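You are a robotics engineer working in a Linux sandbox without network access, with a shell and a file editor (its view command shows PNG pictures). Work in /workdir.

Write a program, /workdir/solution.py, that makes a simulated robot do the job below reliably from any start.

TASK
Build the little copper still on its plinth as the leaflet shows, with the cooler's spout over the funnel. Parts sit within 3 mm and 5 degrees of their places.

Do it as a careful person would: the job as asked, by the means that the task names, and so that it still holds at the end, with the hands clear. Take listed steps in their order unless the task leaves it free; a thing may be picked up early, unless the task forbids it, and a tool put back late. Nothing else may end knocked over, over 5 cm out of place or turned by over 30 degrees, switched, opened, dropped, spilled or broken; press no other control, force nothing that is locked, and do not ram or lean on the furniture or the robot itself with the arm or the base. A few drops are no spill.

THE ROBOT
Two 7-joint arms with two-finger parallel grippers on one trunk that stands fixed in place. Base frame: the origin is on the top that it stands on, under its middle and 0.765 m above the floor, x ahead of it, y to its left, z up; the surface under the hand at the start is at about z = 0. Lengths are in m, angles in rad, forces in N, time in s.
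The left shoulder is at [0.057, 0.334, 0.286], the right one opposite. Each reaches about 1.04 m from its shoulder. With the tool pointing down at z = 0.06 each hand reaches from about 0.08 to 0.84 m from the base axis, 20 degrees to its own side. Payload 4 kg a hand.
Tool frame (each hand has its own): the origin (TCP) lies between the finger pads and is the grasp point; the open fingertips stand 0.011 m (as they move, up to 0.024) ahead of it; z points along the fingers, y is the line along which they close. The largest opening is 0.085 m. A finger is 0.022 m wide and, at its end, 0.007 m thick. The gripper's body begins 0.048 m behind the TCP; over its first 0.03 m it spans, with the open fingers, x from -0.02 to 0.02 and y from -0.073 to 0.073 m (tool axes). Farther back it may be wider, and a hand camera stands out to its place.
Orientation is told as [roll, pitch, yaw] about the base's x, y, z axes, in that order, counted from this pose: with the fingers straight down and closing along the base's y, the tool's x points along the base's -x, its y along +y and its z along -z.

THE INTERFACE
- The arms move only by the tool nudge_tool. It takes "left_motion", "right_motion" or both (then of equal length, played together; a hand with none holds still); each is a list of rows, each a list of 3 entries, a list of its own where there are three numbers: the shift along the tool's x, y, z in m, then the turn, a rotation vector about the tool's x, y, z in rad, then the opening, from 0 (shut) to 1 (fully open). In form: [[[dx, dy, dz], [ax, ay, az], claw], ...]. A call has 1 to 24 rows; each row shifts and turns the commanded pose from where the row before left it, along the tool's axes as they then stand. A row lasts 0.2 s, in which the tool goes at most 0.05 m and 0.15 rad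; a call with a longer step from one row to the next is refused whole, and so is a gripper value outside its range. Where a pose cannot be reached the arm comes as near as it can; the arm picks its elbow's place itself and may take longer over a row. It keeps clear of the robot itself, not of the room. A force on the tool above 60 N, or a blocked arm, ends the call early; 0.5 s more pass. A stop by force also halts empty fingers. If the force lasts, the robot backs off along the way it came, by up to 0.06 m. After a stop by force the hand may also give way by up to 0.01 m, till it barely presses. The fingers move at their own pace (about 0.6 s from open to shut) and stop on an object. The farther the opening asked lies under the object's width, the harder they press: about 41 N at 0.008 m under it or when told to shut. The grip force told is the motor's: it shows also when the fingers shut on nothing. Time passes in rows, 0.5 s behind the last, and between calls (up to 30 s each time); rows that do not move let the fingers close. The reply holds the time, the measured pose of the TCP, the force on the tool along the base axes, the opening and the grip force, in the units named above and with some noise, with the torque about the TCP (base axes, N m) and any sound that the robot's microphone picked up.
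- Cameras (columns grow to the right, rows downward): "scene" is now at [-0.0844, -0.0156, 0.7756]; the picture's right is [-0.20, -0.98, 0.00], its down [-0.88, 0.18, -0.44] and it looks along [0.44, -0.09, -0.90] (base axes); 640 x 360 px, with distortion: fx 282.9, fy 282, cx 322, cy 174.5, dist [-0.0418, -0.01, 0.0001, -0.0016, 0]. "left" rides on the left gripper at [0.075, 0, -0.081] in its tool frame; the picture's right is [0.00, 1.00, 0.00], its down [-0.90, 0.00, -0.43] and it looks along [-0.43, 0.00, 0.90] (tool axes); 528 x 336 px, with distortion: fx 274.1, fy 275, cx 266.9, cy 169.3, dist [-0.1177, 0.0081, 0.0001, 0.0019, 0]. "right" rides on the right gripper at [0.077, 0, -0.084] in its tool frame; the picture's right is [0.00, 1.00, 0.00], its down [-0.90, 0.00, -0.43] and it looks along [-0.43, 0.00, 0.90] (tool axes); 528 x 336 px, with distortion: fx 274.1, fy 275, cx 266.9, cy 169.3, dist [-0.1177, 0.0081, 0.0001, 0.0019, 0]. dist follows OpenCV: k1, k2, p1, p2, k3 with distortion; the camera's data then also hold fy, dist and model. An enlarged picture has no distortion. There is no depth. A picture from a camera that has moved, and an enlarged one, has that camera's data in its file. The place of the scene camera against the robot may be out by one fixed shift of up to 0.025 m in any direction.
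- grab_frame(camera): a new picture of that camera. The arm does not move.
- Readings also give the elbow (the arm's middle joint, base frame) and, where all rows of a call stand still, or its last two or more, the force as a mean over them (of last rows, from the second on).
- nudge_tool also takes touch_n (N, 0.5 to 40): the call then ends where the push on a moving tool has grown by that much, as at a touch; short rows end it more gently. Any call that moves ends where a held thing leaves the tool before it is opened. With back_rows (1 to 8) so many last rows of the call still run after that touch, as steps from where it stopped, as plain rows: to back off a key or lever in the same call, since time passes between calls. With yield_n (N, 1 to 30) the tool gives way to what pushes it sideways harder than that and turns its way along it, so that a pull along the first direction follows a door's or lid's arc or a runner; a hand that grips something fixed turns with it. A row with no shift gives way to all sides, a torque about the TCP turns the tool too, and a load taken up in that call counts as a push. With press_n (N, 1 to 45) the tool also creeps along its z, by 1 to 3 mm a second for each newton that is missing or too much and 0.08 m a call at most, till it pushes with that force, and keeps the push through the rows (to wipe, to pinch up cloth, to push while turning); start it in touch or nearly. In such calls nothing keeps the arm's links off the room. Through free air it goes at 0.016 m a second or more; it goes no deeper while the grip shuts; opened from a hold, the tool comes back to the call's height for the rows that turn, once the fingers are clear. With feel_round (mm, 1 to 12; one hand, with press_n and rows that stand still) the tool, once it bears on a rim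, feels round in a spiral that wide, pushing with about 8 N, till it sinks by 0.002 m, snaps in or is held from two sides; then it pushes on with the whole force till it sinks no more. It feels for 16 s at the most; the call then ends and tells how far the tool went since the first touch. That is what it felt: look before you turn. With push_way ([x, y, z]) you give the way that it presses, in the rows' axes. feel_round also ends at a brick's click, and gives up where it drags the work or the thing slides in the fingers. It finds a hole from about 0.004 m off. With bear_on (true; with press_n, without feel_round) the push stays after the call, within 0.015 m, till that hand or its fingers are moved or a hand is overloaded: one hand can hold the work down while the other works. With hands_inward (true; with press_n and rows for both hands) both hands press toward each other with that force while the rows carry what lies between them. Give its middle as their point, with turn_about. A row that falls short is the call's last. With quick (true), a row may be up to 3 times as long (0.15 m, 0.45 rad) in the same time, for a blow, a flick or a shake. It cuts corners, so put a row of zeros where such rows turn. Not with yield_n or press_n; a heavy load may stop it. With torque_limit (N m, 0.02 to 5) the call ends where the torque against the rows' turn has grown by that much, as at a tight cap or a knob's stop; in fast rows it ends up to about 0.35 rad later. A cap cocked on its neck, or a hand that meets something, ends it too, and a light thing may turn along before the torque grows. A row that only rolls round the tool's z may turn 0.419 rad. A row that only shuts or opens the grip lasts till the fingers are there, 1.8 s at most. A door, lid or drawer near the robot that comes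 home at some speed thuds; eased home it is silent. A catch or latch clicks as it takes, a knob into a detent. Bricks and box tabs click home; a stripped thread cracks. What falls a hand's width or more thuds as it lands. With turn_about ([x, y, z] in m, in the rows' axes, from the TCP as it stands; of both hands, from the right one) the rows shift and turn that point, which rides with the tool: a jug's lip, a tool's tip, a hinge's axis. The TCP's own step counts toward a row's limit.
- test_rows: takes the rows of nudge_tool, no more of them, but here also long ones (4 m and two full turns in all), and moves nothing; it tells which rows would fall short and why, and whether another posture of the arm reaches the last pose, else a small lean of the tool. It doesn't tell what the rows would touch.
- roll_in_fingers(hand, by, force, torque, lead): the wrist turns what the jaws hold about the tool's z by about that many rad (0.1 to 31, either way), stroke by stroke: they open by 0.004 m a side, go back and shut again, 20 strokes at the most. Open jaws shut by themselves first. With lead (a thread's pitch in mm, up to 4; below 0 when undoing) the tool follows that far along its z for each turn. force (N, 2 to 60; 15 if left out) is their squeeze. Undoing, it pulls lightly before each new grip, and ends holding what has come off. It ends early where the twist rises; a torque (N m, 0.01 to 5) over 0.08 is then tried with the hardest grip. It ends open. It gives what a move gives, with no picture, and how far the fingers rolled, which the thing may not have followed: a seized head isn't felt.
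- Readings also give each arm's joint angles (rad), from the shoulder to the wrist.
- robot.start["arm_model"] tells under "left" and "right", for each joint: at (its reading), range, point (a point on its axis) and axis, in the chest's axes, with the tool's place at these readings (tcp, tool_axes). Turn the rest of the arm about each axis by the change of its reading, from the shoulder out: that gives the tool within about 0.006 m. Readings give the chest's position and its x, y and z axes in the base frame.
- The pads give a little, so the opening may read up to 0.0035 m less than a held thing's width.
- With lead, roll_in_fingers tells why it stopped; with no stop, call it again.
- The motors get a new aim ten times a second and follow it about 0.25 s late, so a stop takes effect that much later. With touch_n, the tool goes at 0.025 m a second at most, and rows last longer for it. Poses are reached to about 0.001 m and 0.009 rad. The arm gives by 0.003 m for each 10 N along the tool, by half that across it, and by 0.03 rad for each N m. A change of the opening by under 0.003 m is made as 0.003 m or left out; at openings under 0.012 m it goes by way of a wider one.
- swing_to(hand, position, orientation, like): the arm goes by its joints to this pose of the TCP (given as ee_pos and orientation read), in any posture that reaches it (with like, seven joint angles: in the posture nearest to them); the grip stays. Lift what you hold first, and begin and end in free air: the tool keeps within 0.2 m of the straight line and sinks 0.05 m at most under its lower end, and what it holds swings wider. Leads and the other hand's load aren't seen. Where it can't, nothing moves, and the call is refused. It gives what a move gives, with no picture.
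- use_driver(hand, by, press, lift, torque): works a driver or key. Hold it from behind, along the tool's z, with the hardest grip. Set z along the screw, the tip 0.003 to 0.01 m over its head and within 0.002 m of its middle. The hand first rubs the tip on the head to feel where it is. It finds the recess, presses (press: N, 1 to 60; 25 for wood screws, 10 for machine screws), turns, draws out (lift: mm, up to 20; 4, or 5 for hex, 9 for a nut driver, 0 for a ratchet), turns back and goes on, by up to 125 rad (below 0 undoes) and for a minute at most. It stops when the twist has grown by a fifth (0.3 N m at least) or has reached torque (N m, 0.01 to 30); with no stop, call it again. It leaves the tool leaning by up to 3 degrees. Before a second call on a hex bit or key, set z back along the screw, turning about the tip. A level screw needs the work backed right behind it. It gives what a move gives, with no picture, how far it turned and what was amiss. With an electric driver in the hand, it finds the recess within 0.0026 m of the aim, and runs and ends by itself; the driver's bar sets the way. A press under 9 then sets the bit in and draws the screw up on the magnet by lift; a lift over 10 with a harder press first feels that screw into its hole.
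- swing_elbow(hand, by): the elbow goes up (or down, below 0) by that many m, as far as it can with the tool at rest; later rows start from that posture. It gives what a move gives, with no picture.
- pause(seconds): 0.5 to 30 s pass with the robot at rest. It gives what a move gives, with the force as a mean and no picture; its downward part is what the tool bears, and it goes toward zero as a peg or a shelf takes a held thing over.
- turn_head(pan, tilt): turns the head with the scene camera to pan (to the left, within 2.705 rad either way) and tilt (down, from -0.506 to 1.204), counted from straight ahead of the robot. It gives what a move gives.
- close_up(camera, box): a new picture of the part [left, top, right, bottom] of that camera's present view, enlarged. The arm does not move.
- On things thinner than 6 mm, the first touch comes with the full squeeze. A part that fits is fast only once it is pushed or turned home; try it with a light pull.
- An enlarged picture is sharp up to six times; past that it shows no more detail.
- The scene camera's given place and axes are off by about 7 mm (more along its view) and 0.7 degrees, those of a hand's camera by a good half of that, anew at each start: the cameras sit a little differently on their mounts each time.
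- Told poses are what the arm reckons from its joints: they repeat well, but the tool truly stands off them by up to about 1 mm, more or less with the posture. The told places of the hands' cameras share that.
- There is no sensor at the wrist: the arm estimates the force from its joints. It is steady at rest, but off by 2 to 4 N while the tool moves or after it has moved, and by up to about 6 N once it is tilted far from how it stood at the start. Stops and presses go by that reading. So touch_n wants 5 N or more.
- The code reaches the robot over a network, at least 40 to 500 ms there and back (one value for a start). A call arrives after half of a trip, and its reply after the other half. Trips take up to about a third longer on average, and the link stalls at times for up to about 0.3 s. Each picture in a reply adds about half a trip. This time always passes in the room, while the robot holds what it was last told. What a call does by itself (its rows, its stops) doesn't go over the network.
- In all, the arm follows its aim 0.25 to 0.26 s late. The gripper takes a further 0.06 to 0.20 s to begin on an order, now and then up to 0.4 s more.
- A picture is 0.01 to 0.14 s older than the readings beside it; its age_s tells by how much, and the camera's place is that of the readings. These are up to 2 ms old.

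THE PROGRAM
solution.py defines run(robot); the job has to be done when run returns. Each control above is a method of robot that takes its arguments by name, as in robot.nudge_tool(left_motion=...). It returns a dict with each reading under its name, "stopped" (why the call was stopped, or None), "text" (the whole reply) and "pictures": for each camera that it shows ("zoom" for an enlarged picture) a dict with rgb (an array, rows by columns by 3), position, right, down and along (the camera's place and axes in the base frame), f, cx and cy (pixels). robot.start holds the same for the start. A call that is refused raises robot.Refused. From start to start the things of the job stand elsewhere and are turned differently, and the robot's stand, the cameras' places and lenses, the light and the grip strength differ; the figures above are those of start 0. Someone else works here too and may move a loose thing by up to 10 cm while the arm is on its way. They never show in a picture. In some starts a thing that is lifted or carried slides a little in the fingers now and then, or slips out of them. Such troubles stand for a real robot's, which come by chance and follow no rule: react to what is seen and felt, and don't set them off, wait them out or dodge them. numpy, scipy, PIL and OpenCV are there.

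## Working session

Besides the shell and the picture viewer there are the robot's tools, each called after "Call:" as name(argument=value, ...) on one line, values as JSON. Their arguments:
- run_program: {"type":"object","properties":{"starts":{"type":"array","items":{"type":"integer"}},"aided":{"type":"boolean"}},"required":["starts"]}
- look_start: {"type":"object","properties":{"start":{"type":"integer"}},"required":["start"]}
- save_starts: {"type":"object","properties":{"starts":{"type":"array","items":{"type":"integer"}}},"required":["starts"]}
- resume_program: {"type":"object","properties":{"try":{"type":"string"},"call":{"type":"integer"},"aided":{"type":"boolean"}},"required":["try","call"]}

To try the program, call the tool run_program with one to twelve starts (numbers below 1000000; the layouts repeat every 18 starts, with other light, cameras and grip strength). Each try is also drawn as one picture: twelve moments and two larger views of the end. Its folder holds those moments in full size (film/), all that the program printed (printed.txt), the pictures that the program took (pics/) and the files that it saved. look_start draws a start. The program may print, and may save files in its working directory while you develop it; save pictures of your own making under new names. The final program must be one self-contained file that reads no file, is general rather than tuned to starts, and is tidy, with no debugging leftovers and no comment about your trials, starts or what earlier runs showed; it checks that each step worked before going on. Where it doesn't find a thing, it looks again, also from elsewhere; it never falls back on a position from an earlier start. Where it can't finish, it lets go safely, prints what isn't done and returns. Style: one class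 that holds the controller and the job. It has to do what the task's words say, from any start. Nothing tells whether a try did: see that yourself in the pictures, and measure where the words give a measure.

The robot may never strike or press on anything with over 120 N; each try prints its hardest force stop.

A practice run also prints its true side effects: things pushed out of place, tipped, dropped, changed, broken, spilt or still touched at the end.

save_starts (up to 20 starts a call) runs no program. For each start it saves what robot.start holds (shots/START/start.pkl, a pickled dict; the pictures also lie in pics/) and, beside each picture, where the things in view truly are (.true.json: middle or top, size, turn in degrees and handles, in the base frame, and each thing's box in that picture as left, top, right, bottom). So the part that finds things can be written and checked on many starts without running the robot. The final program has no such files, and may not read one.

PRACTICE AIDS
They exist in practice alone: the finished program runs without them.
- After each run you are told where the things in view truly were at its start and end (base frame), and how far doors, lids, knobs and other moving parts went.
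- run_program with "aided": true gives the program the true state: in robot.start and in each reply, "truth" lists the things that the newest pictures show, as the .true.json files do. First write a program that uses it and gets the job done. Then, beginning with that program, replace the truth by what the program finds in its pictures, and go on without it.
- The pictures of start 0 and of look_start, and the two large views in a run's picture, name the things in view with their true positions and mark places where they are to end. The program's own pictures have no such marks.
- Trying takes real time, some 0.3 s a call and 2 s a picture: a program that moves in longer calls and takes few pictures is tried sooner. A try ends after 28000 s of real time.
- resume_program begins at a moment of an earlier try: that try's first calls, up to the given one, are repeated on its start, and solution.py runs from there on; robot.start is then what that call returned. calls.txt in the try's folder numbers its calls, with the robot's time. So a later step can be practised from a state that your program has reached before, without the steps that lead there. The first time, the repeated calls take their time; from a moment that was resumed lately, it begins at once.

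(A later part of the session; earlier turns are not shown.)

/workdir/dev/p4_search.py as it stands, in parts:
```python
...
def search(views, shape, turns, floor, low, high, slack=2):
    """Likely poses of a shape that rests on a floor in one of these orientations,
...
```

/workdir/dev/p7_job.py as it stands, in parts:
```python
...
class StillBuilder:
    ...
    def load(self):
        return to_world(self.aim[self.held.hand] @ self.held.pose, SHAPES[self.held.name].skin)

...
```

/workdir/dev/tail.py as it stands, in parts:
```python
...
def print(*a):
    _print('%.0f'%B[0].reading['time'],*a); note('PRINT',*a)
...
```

```bash
cd /workdir && grep -E ' held| LOWER| seated| standing|PLAN|CAL|loose' runs/024_start27/log.txt | cut -c1-190 | sed -n '1,400p' | awk '/PLAN/{c++} c>=1' | head -150
```

```text
 112.3 c49 PLAN lamp left cost 1.4 w 40 open 56 lean 0>0 goal [298.51 -30.38  21.98] real 363
 150.3 c54  loose lamp sup 0.84 n 277 [-0.18 -0.66 -0.01] [ 0.  0. -0.] tilt 0.0 
 154.3 c57  loose lamp sup 0.85 n 276 [ 0.1  -0.33 -0.  ] [-0.  0. -0.] tilt 0.0 
 161.4 c63  held lamp sup 0.86 n 247 [-0.27  1.31 -0.05] [ 0.05 -0.27  0.  ] 
 168.0 c68  standing plinth sup 0.68 n 601 [ 0.18 -0.57  0.01] [ 0.04 -0.01 -0.02] 
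 168.0 c68  held lamp sup 0.86 n 246 [-0.03  0.04  0.08] [-0.06  0.06 -0.  ] 
 174.3 c73  LOWER lamp aside [0. 0.] above 0.0 lateral [ 0.11 -0.65] F [-0.9 -1.4  1.6] 
 178.1 c77  standing lamp sup 0.84 n 258 [ 0.68  1.54 -0.  ] [-0.02 -0.07  0.  ] 
 178.1 c77  seated lamp 1 sup 0.84 n 258 [ 0.68  1.54 -0.  ] [-0.02 -0.07  0.  ] True 
 178.1 c77 PLAN flask left cost 0.6 w 36 open 52 lean 0>0 goal [ 237.83 -169.73   21.89] real 429
 183.9 c81  loose flask sup 0.76 n 259 [-0.51 -0.4   0.  ] [ 0.01 -0.    0.  ] tilt 0.0 
 187.0 c84  loose flask sup 0.78 n 256 [-0.05 -0.03  0.  ] [-0. -0. -0.] tilt 0.0 
 195.1 c90  held flask sup 0.83 n 216 [0.34 1.15 0.24] [-0.02 -0.09 -0.  ] 
 200.7 c95  standing plinth sup 0.61 n 1274 [0.22 0.41 0.01] [-0.04 -0.02 -0.04] 
 200.7 c95  held flask sup 0.77 n 216 [0.   0.06 0.01] [-0.02  0.09  0.  ] 
 207.2 c100  LOWER flask aside [0. 0.] above -0.4 lateral [-0.73 -0.77] F [-3.3 -2.3  0.7] 
 211.0 c104  standing flask sup 0.79 n 259 [1.39 1.17 0.  ] [-0.02 -0.33  0.  ] 
 211.0 c104  seated flask 1 sup 0.79 n 259 [1.39 1.17 0.  ] [-0.02 -0.33  0.  ] True 
 211.0 c104 PLAN wick right cost 3.6 w 24 open 40 lean 0>0 goal [299.45 -30.1   34.03] real 476
 231.3 c111  loose wick sup 0.82 n 124 [-0.33  0.03  0.  ] [-0.  0. -0.] tilt 0.0 
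 235.1 c114  loose wick sup 0.88 n 124 [-0.18  0.06  0.  ] [0. 0. 0.] tilt 0.0 
 242.2 c120  held wick sup 0.77 n 108 [-0.7   1.09 -0.38] [0.05 0.09 0.  ] 
 248.0 c125  standing lamp sup 0.72 n 432 [-0.49  1.06 -0.  ] [0.04 0.03 0.  ] 
 248.0 c125  held wick sup 0.76 n 108 [-0.03  0.13  0.02] [-0.04 -0.09 -0.  ] 
 254.3 c130  LOWER wick aside [ 0.01 -1.2 ] above 0.3 lateral [-0.06 -1.2 ] F [ 2.2 -0.9  1.7] 
 258.2 c134  standing wick sup 0.83 n 124 [-1.12  0.65  0.  ] [-0.04  0.   -0.  ] 
 258.2 c134  seated wick 1 sup 0.83 n 124 [-1.12  0.65  0.  ] [-0.04  0.   -0.  ] True 
 258.2 c134 PLAN funnel right cost 1.8 w 32 open 48 lean 29>30 goal [ 238.66 -168.92   59.94] real 529
 263.5 c138  loose funnel sup 0.83 n 152 [-0.55  1.42  0.11] [ 0.73 -0.12  0.08] tilt 57.9 
 267.2 c141  loose funnel sup 0.78 n 129 [-0.08  0.23  0.06] [ 0.15 -0.03  0.03] tilt 57.7 
 274.4 c147  held funnel sup 0.89 n 143 [-3.69  0.73  5.94] [0.43 0.33 0.95] 
 281.6 c152  standing flask sup 0.78 n 258 [0.13 0.15 0.  ] [-0.03 -0.07  0.  ] 
 281.6 c152  held funnel sup 0.75 n 132 [-0.09  0.04 -0.04] [ 0.   -0.31 -0.  ] 
 288.6 c157  LOWER funnel aside [-0.76 -0.54] above -4.6 lateral [-0.41 -0.89] F [ 1.9 -2.7  4.9] 
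 292.4 c161  standing funnel sup 0.81 n 152 [-0.31  0.11  0.  ] [ 0.04  0.   -0.  ] 
 292.4 c161  seated funnel 1 sup 0.81 n 152 [-0.31  0.11  0.  ] [ 0.04  0.   -0.  ] True 
 292.4 c161 PLAN stove right cost 0.5 w 58 open 74 lean 0>0 goal [298.98 -30.56  22.  ] real 575
 299.2 c165  loose stove sup 0.77 n 441 [-0.44  0.23 -0.01] [ 0.01  0.   -0.  ] tilt 0.0 
 302.8 c168  loose stove sup 0.80 n 436 [-0.06 -0.14 -0.  ] [ 0. -0. -0.] tilt 0.0 
 310.5 c174  held stove sup 0.91 n 416 [-0.74  0.89 -0.33] [ 0.02 -0.03 -0.  ] 
 316.5 c179  standing plinth sup 0.62 n 481 [-0.11  1.05  0.  ] [-0.    0.    0.02] 
 316.5 c179  held stove sup 0.85 n 416 [-0.01  0.02  0.1 ] [0.02 0.09 0.  ] 
 324.5 c184  LOWER stove aside [0. 0.] above 1.1 lateral [ 0.44 -0.24] F [ 2.2 -1.8  2.4] 
 328.4 c188  standing stove sup 0.84 n 413 [-0.95  0.11 -0.  ] [0.39 0.21 0.02] 
 328.4 c188  seated stove 1 sup 0.84 n 413 [-0.95  0.11 -0.  ] [0.39 0.21 0.02] True 
 328.4 c188 PLAN pedestal right cost 2.1 w 52 open 68 lean 39>45 goal [ 295.9  -169.47   21.97] real 624
 337.6 c193  loose pedestal sup 0.74 n 579 [-1.91 -1.23 -0.53] [ 0.08 -0.88 -0.09] tilt 83.1 
 341.0 c196  loose pedestal sup 0.75 n 574 [-0.17  0.19 -0.04] [ 0.01 -0.    0.05] tilt 83.1 
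 348.6 c202  held pedestal sup 0.73 n 520 [0.98 0.9  0.43] [-0.05 -0.08  0.06] 
 356.3 c206  standing plinth sup 0.61 n 308 [ 0.06 -0.85 -0.  ] [ 0.01 -0.    0.  ] 
 356.3 c206  held pedestal sup 0.70 n 519 [0.06 0.06 0.23] [-0.07  0.39  0.07] 
 362.7 c211  LOWER pedestal aside [0. 0.] above -0.2 lateral [-0.51 -0.71] F [ 3.4 -2.9  1.3] 
 366.6 c215  standing pedestal sup 0.68 n 545 [ 1.13  1.05 -0.02] [ 0.28 -0.15 -0.  ] 
 366.6 c215  seated pedestal 1 sup 0.68 n 545 [ 1.13  1.05 -0.02] [ 0.28 -0.15 -0.  ] True 
 366.6 c215 PLAN boiler left cost 0.2 w 46 open 62 lean 17>0 goal [298.58 -29.58  68.  ] real 677
 378.4 c220  loose boiler sup 0.79 n 628 [ 1.13 -0.45 -0.1 ] [ 0.29 -0.48 -0.07] tilt 16.5 
 382.1 c223  loose boiler sup 0.79 n 564 [-0.13 -0.28  0.01] [-0.04 -0.02  0.01] tilt 16.5 
 389.4 c229  held boiler sup 0.83 n 449 [-0.51  1.15 -0.18] [-0.01 -0.27 -0.  ] 
 396.5 c234  standing stove sup 0.81 n 334 [ 0.44 -0.66 -0.  ] [ 0.15 -0.02 -0.  ] 
 396.5 c234  held boiler sup 0.81 n 448 [-0.01  0.06  0.1 ] [-0.07  0.01 -0.  ] 
 403.1 c239  LOWER boiler aside [-0.1  -0.04] above 0.6 lateral [ 0.39 -0.35] F [-0.2  1.3 -0.8] 
 406.8 c243  standing boiler sup 0.78 n 628 [-0.66  1.73  0.01] [0.22 0.29 0.  ] 
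 406.8 c243  seated boiler 1 sup 0.78 n 628 [-0.66  1.73  0.01] [0.22 0.29 0.  ] True 
 432.5 c252 PLAN tub right cost 0.0 w 58 open 74 lean 0>0 goal [ 296.4  -170.24   94.96] real 757
 445.1 c256  loose tub sup 0.70 n 462 [ 0.15 -0.2   0.13] [ 0.06  0.07 -0.  ] tilt 0.0 
 449.2 c259  loose tub sup 0.73 n 452 [-0.22  0.25 -0.  ] [-0.   -0.01 -0.  ] tilt 0.0 
 456.2 c265  held tub sup 0.75 n 426 [ 0.09  0.9  -0.09] [-0.18 -0.05  0.  ] 
 463.5 c270  standing pedestal sup 0.57 n 527 [-0.83  0.84 -0.  ] [ 0.02 -0.18 -0.  ] 
 463.5 c270  held tub sup 0.66 n 426 [ 0.15  0.1  -0.01] [ 0.07 -0.1   0.  ] 
 469.9 c275  LOWER tub aside [ 0.52 -0.9 ] above -0.1 lateral [ 0.32 -0.99] F [ 2.7 -0.9  1.3] 
 473.8 c279  standing tub sup 0.64 n 461 [0.35 1.12 0.  ] [ 0.15 -0.14 -0.  ] 
 473.8 c279  seated tub 1 sup 0.64 n 461 [0.35 1.12 0.  ] [ 0.15 -0.14 -0.  ] True 
 485.7 c283 PLAN seal right cost 3.5 w 56 open 72 lean 0>0 goal [298.9  -28.96 125.5 ] real 821
 493.5 c287  loose seal sup 0.80 n 377 [-0.32 -0.12 -0.01] [ 0.01 -0.   -0.  ] tilt 0.0 
 497.6 c290  loose seal sup 0.83 n 379 [-0.13 -0.16  0.  ] [ 0. -0. -0.] tilt 0.0 
 504.6 c296  held seal sup 0.87 n 364 [-0.27  1.05 -0.16] [-0.06  0.21  0.  ] 
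 510.6 c301  standing boiler sup 0.70 n 913 [-0.32  0.45  0.01] [0.17 0.03 0.  ] 
 510.6 c301  held seal sup 0.80 n 363 [-0.01  0.01 -0.02] [-0.01  0.18  0.  ] 
 517.4 c306  LOWER seal aside [ 0.21 -1.18] above -0.4 lateral [ 0.19 -0.95] F [ 1.4 -0.1  2.4] 
 521.2 c310  standing seal sup 0.84 n 289 [-0.98  0.97 -0.  ] [ 0.09 -0.02  0.  ] 
 521.2 c310  seated seal 1 sup 0.84 n 289 [-0.98  0.97 -0.  ] [ 0.09 -0.02  0.  ] True 
 541.1 c318 PLAN coil right cost 0.7 w 19 open 35 lean 15>15 goal [ 296.44 -169.03  105.96] real 900
 560.0 c323  loose coil sup 0.53 n 624 [-0.76 -0.21 -0.69] [-0.11  0.21  0.01] tilt 0.0 
 564.1 c326  loose coil sup 0.60 n 658 [-0.36 -0.09  0.  ] [ 0.01  0.   -0.  ] tilt 0.0 
 571.9 c332  held coil sup 0.58 n 597 [1.42 1.04 0.57] [-0.35 -0.1   0.09] 
 577.9 c337  standing tub sup 0.70 n 734 [ 0.03 -0.66 -0.  ] [ 0.18 -0.18 -0.  ] 
 577.9 c337  held coil sup 0.54 n 611 [ 0.    0.21 -0.11] [ 0.26 -0.19 -0.07] 
 587.2 c342  LOWER coil aside [-0.58 -0.7 ] above -1.8 lateral [-0.76 -0.84] F [ 2.1 -1.7  2.5] 
 590.9 c346  standing coil sup 0.52 n 405 [ 0.47  1.31 -0.  ] [-0.26 -0.8  -0.01] 
 590.9 c346  seated coil 1 sup 0.52 n 405 [ 0.47  1.31 -0.  ] [-0.26 -0.8  -0.01] True 
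 596.4 c349 PLAN column left cost 0.1 w 54 open 70 lean 0>0 goal [298.59 -28.6  134.51] real 971
 609.9 c354  loose column sup 0.78 n 408 [ 0.25 -0.72 -0.02] [-0. -0. -0.] tilt 0.0 
 613.2 c357  loose column sup 0.85 n 404 [-0.29 -0.08  0.  ] [ 0. -0. -0.] tilt 0.0 
 621.1 c363  held column sup 0.87 n 374 [-0.21  1.16 -0.06] [-0.01 -0.2  -0.  ] 
 626.6 c368  standing boiler sup 0.77 n 676 [ 0.33 -0.94 -0.  ] [ 0.01 -0.14 -0.  ] 
 626.6 c368  held column sup 0.87 n 375 [-0.    0.03  0.07] [-0.08  0.01  0.  ] 
 633.6 c373  LOWER column aside [ 0.06 -0.8 ] above -0.6 lateral [-0.09 -0.93] F [-0.1  0.4  1.6] 
 637.4 c377  standing column sup 0.74 n 369 [ 1.    1.4  -0.01] [-0.04  0.08 -0.  ] 
 637.4 c377  seated column 1 sup 0.74 n 369 [ 1.    1.4  -0.01] [-0.04  0.08 -0.  ] True 
 637.4 c377 PLAN basket left cost 0.8 w 12 open 28 lean 0>0 goal [299.82 -29.12 143.01] real 1029
 644.0 c381  loose basket sup 0.81 n 390 [ 0.15 -0.46  0.  ] [0.01 0.   0.  ] tilt 0.0 
 647.8 c384  loose basket sup 0.81 n 361 [-0.17 -0.43  0.  ] [0. 0. 0.] tilt 0.0 
 655.0 c390  held basket sup 0.85 n 263 [0.17 1.48 0.01] [-0.14 -0.39  0.  ] 
 661.2 c395  standing column sup 0.68 n 598 [-0.07  0.27 -0.  ] [-0.1 -0.   0. ] 
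 661.2 c395  held basket sup 0.89 n 262 [ 0.03  0.03 -0.05] [0.06 0.02 0.  ] 
 669.2 c400  LOWER basket aside [-0.6  -1.04] above 0.1 lateral [-0.28 -1.11] F [0.5 0.8 0.1] 
 673.0 c404  standing basket sup 0.92 n 290 [ 0.96  1.94 -0.  ] [0.14 0.04 0.  ] 
 673.0 c404  seated basket 1 sup 0.92 n 290 [ 0.96  1.94 -0.  ] [0.14 0.04 0.  ] True 
 673.0 c404 PLAN head right cost 0.2 w 19 open 35 lean 0>0 goal [299.74 -28.81 173.51] real 1080
 687.4 c410  loose head sup 0.63 n 276 [-0.17  0.05  0.01] [-0.01  0.01  0.  ] tilt 0.0 
 691.2 c413  loose head sup 0.71 n 260 [-0.44 -0.1   0.  ] [ 0. -0.  0.] tilt 0.0 
 698.5 c419  held head sup 0.80 n 202 [0.24 1.17 0.14] [-0.26 -0.01  0.  ] 
 706.0 c424  standing column sup 0.61 n 507 [-0.12  0.4   0.  ] [-0.04 -0.24  0.  ] 
 706.0 c424  held head sup 0.80 n 202 [ 0.11  0.09 -0.02] [-0.14  0.26  0.  ] 
 712.5 c429  LOWER head aside [-0.36 -1.14] above -0.8 lateral [-0.27 -0.96] F [ 2.2 -1.8  2.1] 
 716.3 c433  standing head sup 0.66 n 273 [-0.07  1.58 -0.  ] [-0.09  0.13  0.  ] 
 716.3 c433  seated head 1 sup 0.66 n 273 [-0.07  1.58 -0.  ] [-0.09  0.13  0.  ] True 
 716.3 c433 PLAN pipe right cost 0.2 w 11 open 27 lean 6>6 goal [297.44 -97.88 169.26] real 1162
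 742.0 c437  loose pipe sup 0.56 n 295 [0.03 0.34 0.  ] [ 0.01 -0.   -0.25] tilt 0.0 
 745.4 c440  loose pipe sup 0.57 n 270 [-0.05 -0.19  0.  ] [ 0.   -0.    0.05] tilt 0.0 
 752.9 c446  held pipe sup 0.62 n 216 [-0.27  0.31 -0.18] [ 0.16  0.56 -0.03] 
 759.5 c451  standing head sup 0.54 n 334 [0.03 0.18 0.  ] [-0.15  0.03 -0.  ] 
 759.5 c451  standing coil sup 0.49 n 50 [ 0.34  0.47 -0.  ] [ 0.    0.01 -0.  ] 
 759.5 c451  held pipe sup 0.56 n 223 [-0.26  0.27 -0.1 ] [ 0.17 -0.19  0.08] 
 766.3 c456  LOWER pipe aside [-0.09 -1.2 ] above -0.0 lateral [-0.12 -0.6 ] F [ 3.5 -1.4  0.1] 
 770.1 c460  standing pipe sup 0.55 n 295 [-0.56  0.17 -0.  ] [-0.08  0.05  0.42] 
 770.1 c460  seated pipe 1 sup 0.55 n 295 [-0.56  0.17 -0.  ] [-0.08  0.05  0.42] True 
 770.1 c460 PLAN thermometer left cost 1.2 w 26 open 42 lean 15>15 goal [298.63 -27.92 239.26] real 1227
 790.2 c467  loose thermometer sup 0.92 n 93 [-0.13 -0.79  0.  ] [0. 0. 0.] tilt 0.0 
 793.8 c470  loose thermometer sup 0.94 n 93 [ 1.   -0.19  0.  ] [-0. -0.  0.] tilt 0.0 
 801.2 c476  held thermometer sup 0.80 n 87 [-0.17  1.11 -0.08] [ 0.12  0.   -0.03] 
 809.1 c481  standing pipe sup 0.58 n 413 [ 0.07  0.37 -0.  ] [ 0.15  0.04 -0.03] 
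 809.1 c481  held thermometer sup 0.82 n 87 [-1.17  0.22  2.04] [-0.02  0.48  0.03] 
 816.8 c486  LOWER thermometer aside [ 0.06 -1.2 ] above -2.1 lateral [-0.14 -1.22] F [-0.3  1.8  3. ] 
 820.6 c490  standing thermometer sup 0.77 n 93 [-0.04  2.8  -0.  ] [-0.1   0.01  0.  ] 
 820.6 c490  seated thermometer 1 sup 0.77 n 93 [-0.04  2.8  -0.  ] [-0.1   0.01  0.  ] True 
```

```bash
cd /workdir && grep -h CAL runs/02[34]_*/log.txt | cut -c1-260; grep -n 'def centring' -A22 dev/p6_plan.py; grep -n 'def seat_of' -A22 dev/p6_plan.py
```

```text
 128.2 c52 CAL trust 11.9 [284.2   19.4   -0.06] -89.65435262597873 [(array([-0.8 ,  1.43,  2.26]), array([ 3.16, -0.92, -0.78])), (array([-2.89, -0.14,  2.22]), array([-1.97,  3.32, -6.04]))]
 117.4 c52 CAL trust 11.4 [282.34  -6.96  -0.05] -88.14408600602002 [(array([1.46, 0.72, 2.95]), array([-0.76,  2.42, -7.28])), (array([0.44, 2.47, 4.72]), array([-8.18,  2.87, -7.85]))]
 118.1 c52 CAL trust 11.2 [276.1    4.27  -0.06] -91.22189446656843 [(array([3.22, 1.7 , 2.18]), array([-0.03, -0.97,  0.32])), (array([ 1.37,  1.19, -1.94]), array([-3.41,  8.32, -7.65]))]
 115.8 c51 CAL trust 12.8 [275.04 -45.76  -0.04] -91.25102314864776 [(array([0.06, 2.37, 3.26]), array([  3.2 , -14.03,   2.43])), (array([-2.52, -1.03, -0.29]), array([ 1.76,  3.23, -2.24]))]
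 124.5 c49 CAL trust 9.3 [ 279.3  -109.01   -0.03] -88.56720263877934 [(array([-1.21, -4.15,  2.74]), array([-1.91,  2.31, -0.89])), (array([-1.52,  4.1 , -7.68]), array([-3.26,  5.16, -8.81]))]
 138.6 c52 CAL trust 11.0 [278.17  18.3   -0.05] -84.12539705908597 [(array([-2.1 , -1.66, -2.51]), array([  1.27,   2.8 , -12.52])), (array([ -3.04,   4.24, -10.64]), array([ 3.14,  5.71, -8.69]))]
 118.7 c52 CAL trust 11.4 [276.26   4.51  -0.03] -91.13107954399418 [(array([-0.95, -1.36,  7.35]), array([-2.08,  2.21, -1.78])), (array([-2.61, -1.07,  2.36]), array([ 1.1 , -1.38, -4.02]))]
 125.8 c52 CAL trust 12.4 [275.37  59.16  -0.03] -97.18154445731723 [(array([ 1.83,  0.31, -4.2 ]), array([-0.03,  0.63, -0.57])), (array([2.13, 0.19, 1.5 ]), array([ 2.25,  3.87, -0.52]))]
 112.3 c49 CAL trust 11.0 [276.19 -94.93  -0.04] -91.16925634286432 [(array([-0.83,  1.5 , -4.8 ]), array([-5.86, -4.87, -4.63])), (array([-0.14, -0.83, -3.5 ]), array([-5.07, -3.07, -1.22]))]
 120.2 c52 CAL trust 12.3 [302.5    2.36  -0.05] 71.38615686827617 [(array([-4.02,  4.65, -4.42]), array([-2.86,  2.39, -1.88])), (array([-1.51, -1.08, -2.04]), array([4.64, 6.12, 1.25]))]
 117.1 c52 CAL trust 10.9 [267.85  14.51  -0.02] -86.68005691288596 [(array([-2.23, -0.71, -7.73]), array([-2.62, -2.02, -0.86])), (array([-3.12, -1.74,  8.45]), array([ 0.15, -4.14,  8.61]))]
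 116.3 c52 CAL trust 11.7 [278.49  19.2   -0.01] -84.2601358430845 [(array([ 0.87, -0.43,  6.92]), array([-9.4 ,  3.53, -2.64])), (array([-2.01,  0.41,  3.84]), array([4.91, 2.55, 1.37]))]
119:def centring(name, poses):
120-    """A small shift from a part's seat toward its place in a still without play, so that the play does not add up."""
121-    ideal = {"plinth": poses["plinth"]}
122-    for part in SEATS:
123-        ideal[part] = seat_of(part, ideal)
124-    gap = (ideal[name] - seat_of(name, poses))[:3, 3] * [1, 1, 0]
125-    return unit(gap) * min(np.linalg.norm(gap), 1.2 * MM)
126-
127-
128-def alike(shape, a, b, shift, turn):
129-    """Whether two poses of a shape differ by less than this; a round shape's spin does not count."""
130-    angle = angle_between(a[:3, 2], b[:3, 2]) if shape.round else np.linalg.norm(turn_between(a, b))
131-    return np.linalg.norm(to_world(a, shape.centre) - to_world(b, shape.centre)) < shift and angle < turn
132-
133-
134-def resting_poses(name, poses):
135-    """Poses at which a part can be put aside: on the freest spot of the bare table ahead
136-    of either tray, and for a pipe that has left them, in its bushes."""
137-    shape, stand = SHAPES[name], poses["cooler tray"] @ PIPE_STAND
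138-    rests = [stand] if name == "pipe" and not (name in poses and alike(shape, poses[name], stand, 0.01, 10 * DEG)) else []
139-    taken = cKDTree(np.vstack([to_world(pose, SHAPES[other].skin) for other, pose in poses.items() if other != name])[:, :2])
140-    turns = [turn for tilt in RESTING_TILTS[name]
141-             for turn in turned([0] if shape.round and tilt % 180 == 0 else range(0, 360, 45), rolls=[-tilt])]
110:def seat_of(name, poses):
111-    """Where a part belongs, from the poses of the things that take it."""
112-    _, *hosts = SEATS[name]
113-    points = np.array([to_world(poses[host], np.multiply(point, MM)) for host, point, _ in hosts])
114-    own = np.mean([point for _, _, point in hosts], axis=0) * MM
115-    yaw = heading(poses["plinth"]) if len(hosts) == 1 else np.arctan2(*(points[1] - points[0])[1::-1])
116-    return pose_of(points.mean(axis=0), UP * yaw) @ pose_of(-own)
117-
118-
119-def centring(name, poses):
120-    """A small shift from a part's seat toward its place in a still without play, so that the play does not add up."""
121-    ideal = {"plinth": poses["plinth"]}
122-    for part in SEATS:
123-        ideal[part] = seat_of(part, ideal)
124-    gap = (ideal[name] - seat_of(name, poses))[:3, 3] * [1, 1, 0]
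125-    return unit(gap) * min(np.linalg.norm(gap), 1.2 * MM)
126-
127-
128-def alike(shape, a, b, shift, turn):
129-    """Whether two poses of a shape differ by less than this; a round shape's spin does not count."""
130-    angle = angle_between(a[:3, 2], b[:3, 2]) if shape.round else np.linalg.norm(turn_between(a, b))
131-    return np.linalg.norm(to_world(a, shape.centre) - to_world(b, shape.centre)) < shift and angle < turn
132-
```

```bash
cd /workdir && ls runs/024_start27 runs/024_start27/pics | head -20; cat > /tmp/q17.py <<'E'
import sys,re,json,glob,numpy as np
for run in sorted(glob.glob('/workdir/runs/02[1-4]_*')):
    try: lines=open(run+'/log.txt').read().split('\n')
    except: continue
    js=sorted(glob.glob(run+'/pics/*left.json'))
    d={'l':[],'r':[]}; hand=None; first=False
    for l in lines:
        m=re.search(r'PLAN (\w+) (\w+)',l)
        if m: hand=m[2][0]; first=True
        m=re.search(r' held (\w+) sup (\S+) n \d+ \[([^]]*)\]',l)
        if m and first and m[1] not in('pipe','coil'):
            d[hand].append(np.array(m[3].split(),float)); first=False
    j=json.load(open(js[0])) if js else {}
    print(run[14:], 'L',np.round(np.median(d['l'],0),2) if d['l'] else None,'R',np.round(np.median(d['r'],0),2) if d['r'] else None, {k:j.get(k) for k in('f','fy','cx','cy')}, j.get('dist'))
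E
python /tmp/q17.py
```

```text
runs/024_start27:
calls.txt
film
film.png
log.pkl
log.txt
pics
printed.txt
solution.py

runs/024_start27/pics:
000_left.json
000_left.png
000_right.json
000_right.png
000_scene.json
000_scene.png
008_zoom.json
008_zoom.png
011_zoom.json
021_start0 L [0.92 0.   0.5 ] R [ 0.85 -1.09  0.35] {'f': 274.1, 'fy': 275.0, 'cx': 266.9, 'cy': 169.3} [-0.1177, 0.0081, 0.0001, 0.0019, 0]
021_start1 L [-0.61 -0.68 -0.45] R [-1.12 -0.82 -0.14] {'f': 274.1, 'fy': 275.0, 'cx': 266.9, 'cy': 169.3} [-0.1177, 0.0081, 0.0001, 0.0019, 0]
021_start11 L [-0.98 -0.36 -0.43] R [-1.24 -0.19 -0.5 ] {'f': 274.1, 'fy': 275.0, 'cx': 266.9, 'cy': 169.3} [-0.1177, 0.0081, 0.0001, 0.0019, 0]
021_start12 L None R [-1.2  -0.16 -0.45] {'f': 274.1, 'fy': 275.0, 'cx': 266.9, 'cy': 169.3} [-0.1177, 0.0081, 0.0001, 0.0019, 0]
021_start2 L [ 0.03 -0.43 -0.02] R [-0.83 -1.37 -0.29] {'f': 274.1, 'fy': 275.0, 'cx': 266.9, 'cy': 169.3} [-0.1177, 0.0081, 0.0001, 0.0019, 0]
021_start8 L [0.82 1.1  0.35] R [ 0.9  -0.58  0.35] {'f': 274.1, 'fy': 275.0, 'cx': 266.9, 'cy': 169.3} [-0.1177, 0.0081, 0.0001, 0.0019, 0]
022_start0 L [ 1.06 -0.04  0.46] R [ 0.97 -1.07  0.51] {'f': 274.1, 'fy': 275.0, 'cx': 266.9, 'cy': 169.3} [-0.1177, 0.0081, 0.0001, 0.0019, 0]
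022_start1 L [-0.32 -0.94 -0.31] R [-0.27 -0.85 -0.3 ] {'f': 274.1, 'fy': 275.0, 'cx': 266.9, 'cy': 169.3} [-0.1177, 0.0081, 0.0001, 0.0019, 0]
022_start12 L [-0.2   0.12  0.08] R [-1.14 -0.15 -0.48] {'f': 274.1, 'fy': 275.0, 'cx': 266.9, 'cy': 169.3} [-0.1177, 0.0081, 0.0001, 0.0019, 0]
022_start14 L [0.99 0.78 0.58] R [1.81 0.51 0.8 ] {'f': 274.1, 'fy': 275.0, 'cx': 266.9, 'cy': 169.3} [-0.1177, 0.0081, 0.0001, 0.0019, 0]
022_start3 L [-0.02 -0.05 -0.04] R [-0.57 -0.55 -0.28] {'f': 274.1, 'fy': 275.0, 'cx': 266.9, 'cy': 169.3} [-0.1177, 0.0081, 0.0001, 0.0019, 0]
022_start9 L [-0.21 -0.85 -0.03] R [-0.64 -0.82 -0.26] {'f': 274.1, 'fy': 275.0, 'cx': 266.9, 'cy': 169.3} [-0.1177, 0.0081, 0.0001, 0.0019, 0]
023_start18 L [-0.16  0.72 -0.1 ] R [-0.61  0.98 -0.22] {'f': 274.1, 'fy': 275.0, 'cx': 266.9, 'cy': 169.3} [-0.1177, 0.0081, 0.0001, 0.0019, 0]
023_start19 L [-0.28 -0.3  -0.1 ] R [-0.77 -0.38 -0.29] {'f': 274.1, 'fy': 275.0, 'cx': 266.9, 'cy': 169.3} [-0.1177, 0.0081, 0.0001, 0.0019, 0]
023_start20 L [-0.25  0.1  -0.07] R [-0.68  0.68 -0.18] {'f': 274.1, 'fy': 275.0, 'cx': 266.9, 'cy': 169.3} [-0.1177, 0.0081, 0.0001, 0.0019, 0]
023_start21 L [0.11 0.66 0.24] R [0.53 1.15 0.31] {'f': 274.1, 'fy': 275.0, 'cx': 266.9, 'cy': 169.3} [-0.1177, 0.0081, 0.0001, 0.0019, 0]
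023_start22 L [-0.62 -0.57 -0.33] R [-1.29 -0.14 -0.5 ] {'f': 274.1, 'fy': 275.0, 'cx': 266.9, 'cy': 169.3} [-0.1177, 0.0081, 0.0001, 0.0019, 0]
023_start23 L [-0.14 -0.65 -0.03] R [-0.72 -0.44 -0.33] {'f': 274.1, 'fy': 275.0, 'cx': 266.9, 'cy': 169.3} [-0.1177, 0.0081, 0.0001, 0.0019, 0]
024_start24 L [-0.36  0.4  -0.06] R [-0.7   0.28 -0.17] {'f': 274.1, 'fy': 275.0, 'cx': 266.9, 'cy': 169.3} [-0.1177, 0.0081, 0.0001, 0.0019, 0]
024_start26 L [-0.62 -0.81 -0.33] R [-1.16 -0.64 -0.68] {'f': 274.1, 'fy': 275.0, 'cx': 266.9, 'cy': 169.3} [-0.1177, 0.0081, 0.0001, 0.0019, 0]
024_start27 L [-0.19  1.15 -0.06] R [-0.27  0.9  -0.09] {'f': 274.1, 'fy': 275.0, 'cx': 266.9, 'cy': 169.3} [-0.1177, 0.0081, 0.0001, 0.0019, 0]
024_start29 L [0.58 0.83 0.18] R [1.16 0.22 0.73] {'f': 274.1, 'fy': 275.0, 'cx': 266.9, 'cy': 169.3} [-0.1177, 0.0081, 0.0001, 0.0019, 0]
024_start30 L [0.14 0.06 0.16] R [-0.21 -0.75  0.02] {'f': 274.1, 'fy': 275.0, 'cx': 266.9, 'cy': 169.3} [-0.1177, 0.0081, 0.0001, 0.0019, 0]
024_start41 L [-0.46  0.54 -0.03] R [-0.98  0.31 -0.42] {'f': 274.1, 'fy': 275.0, 'cx': 266.9, 'cy': 169.3} [-0.1177, 0.0081, 0.0001, 0.0019, 0]
```

```bash
cd /workdir && cat dev/core.py && cat runs/024_start27/pics/008_zoom.json && echo && cat runs/024_start27/pics/000_left.json && echo && cat runs/024_start26/pics/000_left.json && echo && cat runs/024_start26/pics/000_scene.json && echo && cat runs/024_start27/pics/000_scene.json; cat dev/p0_head.py
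```

```text
import glob,os
_d=os.path.dirname(os.path.abspath(__file__))
exec(''.join(open(f).read() for f in sorted(glob.glob(_d+'/p[0-9]_*.py'))))
np.set_printoptions(precision=4,suppress=True,linewidth=170)
def cam_of(l):
    T=np.eye(4); T[:3,:3]=Rotation.from_matrix(np.array([l['right'],l['down'],l['along']]).T).as_matrix(); T[:3,3]=l['position']; return T
def overlay(view,items,scale=1,others=()):
    im=cv2.resize(np.ascontiguousarray(view.rgb[:,:,::-1]),None,fx=scale,fy=scale,interpolation=cv2.INTER_CUBIC)
    for shape,pose in items:
        ev=gather_evidence([view],shape,pose,others,0.0012)
        if ev is None: continue
        w=nearest_edges(ev,np.zeros(len(ev.scale)),0.0003)[1]
        for (u,v),k in zip(project(view,expected_edges(view,shape,pose,others)[0])[0],w):
            cv2.circle(im,(int(((u+.5)*scale-.5)*16),int(((v+.5)*scale-.5)*16)),16,(0,255,0) if k>.4 else (255,0,255),-1,cv2.LINE_AA,4)
    return im
{"position": [0.3085, 0.3373, 0.3794], "right": [-0.2643, -0.9644, 0.0002], "down": [-0.8689, 0.2382, 0.434], "along": [-0.4186, 0.1145, -0.901], "f": 369.8, "cx": 270.8, "cy": 249.5, "age_s": 0.02}
{"position": [0.4591, 0.0919, 0.3868], "right": [-0.0002, 1.0, 0.0014], "down": [0.9021, -0.0005, 0.4315], "along": [0.4315, 0.0014, -0.9021], "f": 274.1, "cx": 266.9, "cy": 169.3, "fy": 275.0, "dist": [-0.1177, 0.0081, 0.0001, 0.0019, 0], "model": "radial", "age_s": 0.025}
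{"position": [0.4289, 0.5469, 0.3337], "right": [-0.0016, 1.0, -0.0002], "down": [0.9023, 0.0015, 0.431], "along": [0.431, 0.0005, -0.9023], "f": 274.1, "cx": 266.9, "cy": 169.3, "fy": 275.0, "dist": [-0.1177, 0.0081, 0.0001, 0.0019, 0], "model": "radial", "age_s": 0.025}
{"position": [-0.0828, 0.0173, 0.7772], "right": [0.2197, -0.9756, 0.0], "down": [-0.8648, -0.1948, -0.4628], "along": [0.4514, 0.1017, -0.8865], "f": 289.4, "cx": 322.0, "cy": 174.5, "fy": 288.4, "dist": [-0.0418, -0.01, 0.0001, -0.0016, 0], "model": "radial", "age_s": 0.027}
{"position": [-0.0907, 0.0015, 0.77], "right": [0.0211, -0.9998, 0.0], "down": [-0.9269, -0.0196, -0.3747], "along": [0.3746, 0.0079, -0.9272], "f": 302.7, "cx": 322.0, "cy": 174.5, "fy": 301.6, "dist": [-0.0418, -0.01, 0.0001, -0.0016, 0], "model": "radial", "age_s": 0.044}"""Builds the little copper still on its plinth, in the order of its leaflet.

Every thing is described by a model of its shape. The hand cameras find it by
fitting the model's visible edges to their pictures; the same models serve to
plan grips and paths that touch nothing else. Lengths in the tables are in mm,
all others in m. A pose is a 4 x 4 matrix in the robot's base frame.
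"""
from collections import Counter
from contextlib import suppress
from functools import cache
from itertools import chain, product
from types import SimpleNamespace as Record

import cv2
import numpy as np
from scipy import ndimage
from scipy.spatial import ConvexHull, cKDTree
from scipy.spatial.transform import Rotation

MM = 0.001
DEG = np.pi / 180
UP = np.array([0.0, 0.0, 1.0])


# ---------------------------------------------------------------- geometry

def unit(v):
    return v / np.maximum(np.linalg.norm(v, axis=-1, keepdims=True), 1e-12)


def pose_of(position=(0, 0, 0), turn=(0, 0, 0)):
    """The pose with this position, turned by a rotation vector."""
    pose = np.eye(4)
    pose[:3, :3] = Rotation.from_rotvec(np.array(turn, float)).as_matrix()
    pose[:3, 3] = position
    return pose


def spun(angle):
    return pose_of(turn=UP * angle)


def shifted(pose, by):
    out = pose.copy()
    out[..., :3, 3] += by
    return out


def to_world(pose, points):
    """Points of a pose's frame in the frame above it; poses may be stacked."""
    points = np.asarray(points)
    if pose.ndim == 2:
        return points @ pose[:3, :3].T + pose[:3, 3]
    return points @ np.swapaxes(pose[:, :3, :3], 1, 2) + pose[:, None, :3, 3]


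def to_local(pose, points):
    return (points - pose[:3, 3]) @ pose[:3, :3]


def twisted(pose, twist, pivot):
    """The pose shifted by twist[:3] and turned by twist[3:] about a point."""
    return pose_of(pivot + twist[:3], twist[3:]) @ shifted(pose, -pivot)


def turn_between(a, b):
    """The rotation vector that takes pose a's axes to pose b's."""
    return Rotation.from_matrix(b[:3, :3] @ a[:3, :3].T).as_rotvec()


def angle_between(u, v):
    return np.arccos(np.clip(np.sum(unit(u) * unit(v), axis=-1), -1, 1))


def heading(pose):
    return np.arctan2(pose[1, 0], pose[0, 0])


def wrapped(angle):
    return (angle + np.pi) % (2 * np.pi) - np.pi


def resampled(line, step):
    """Evenly spaced points along a polyline."""
    run = np.r_[0, np.cumsum(np.linalg.norm(np.diff(line, axis=0), axis=1))]
    at = np.linspace(0, run[-1], max(2, int(np.ceil(run[-1] / step)) + 1))
    return np.stack([np.interp(at, run, c) for c in line.T], axis=1)
```

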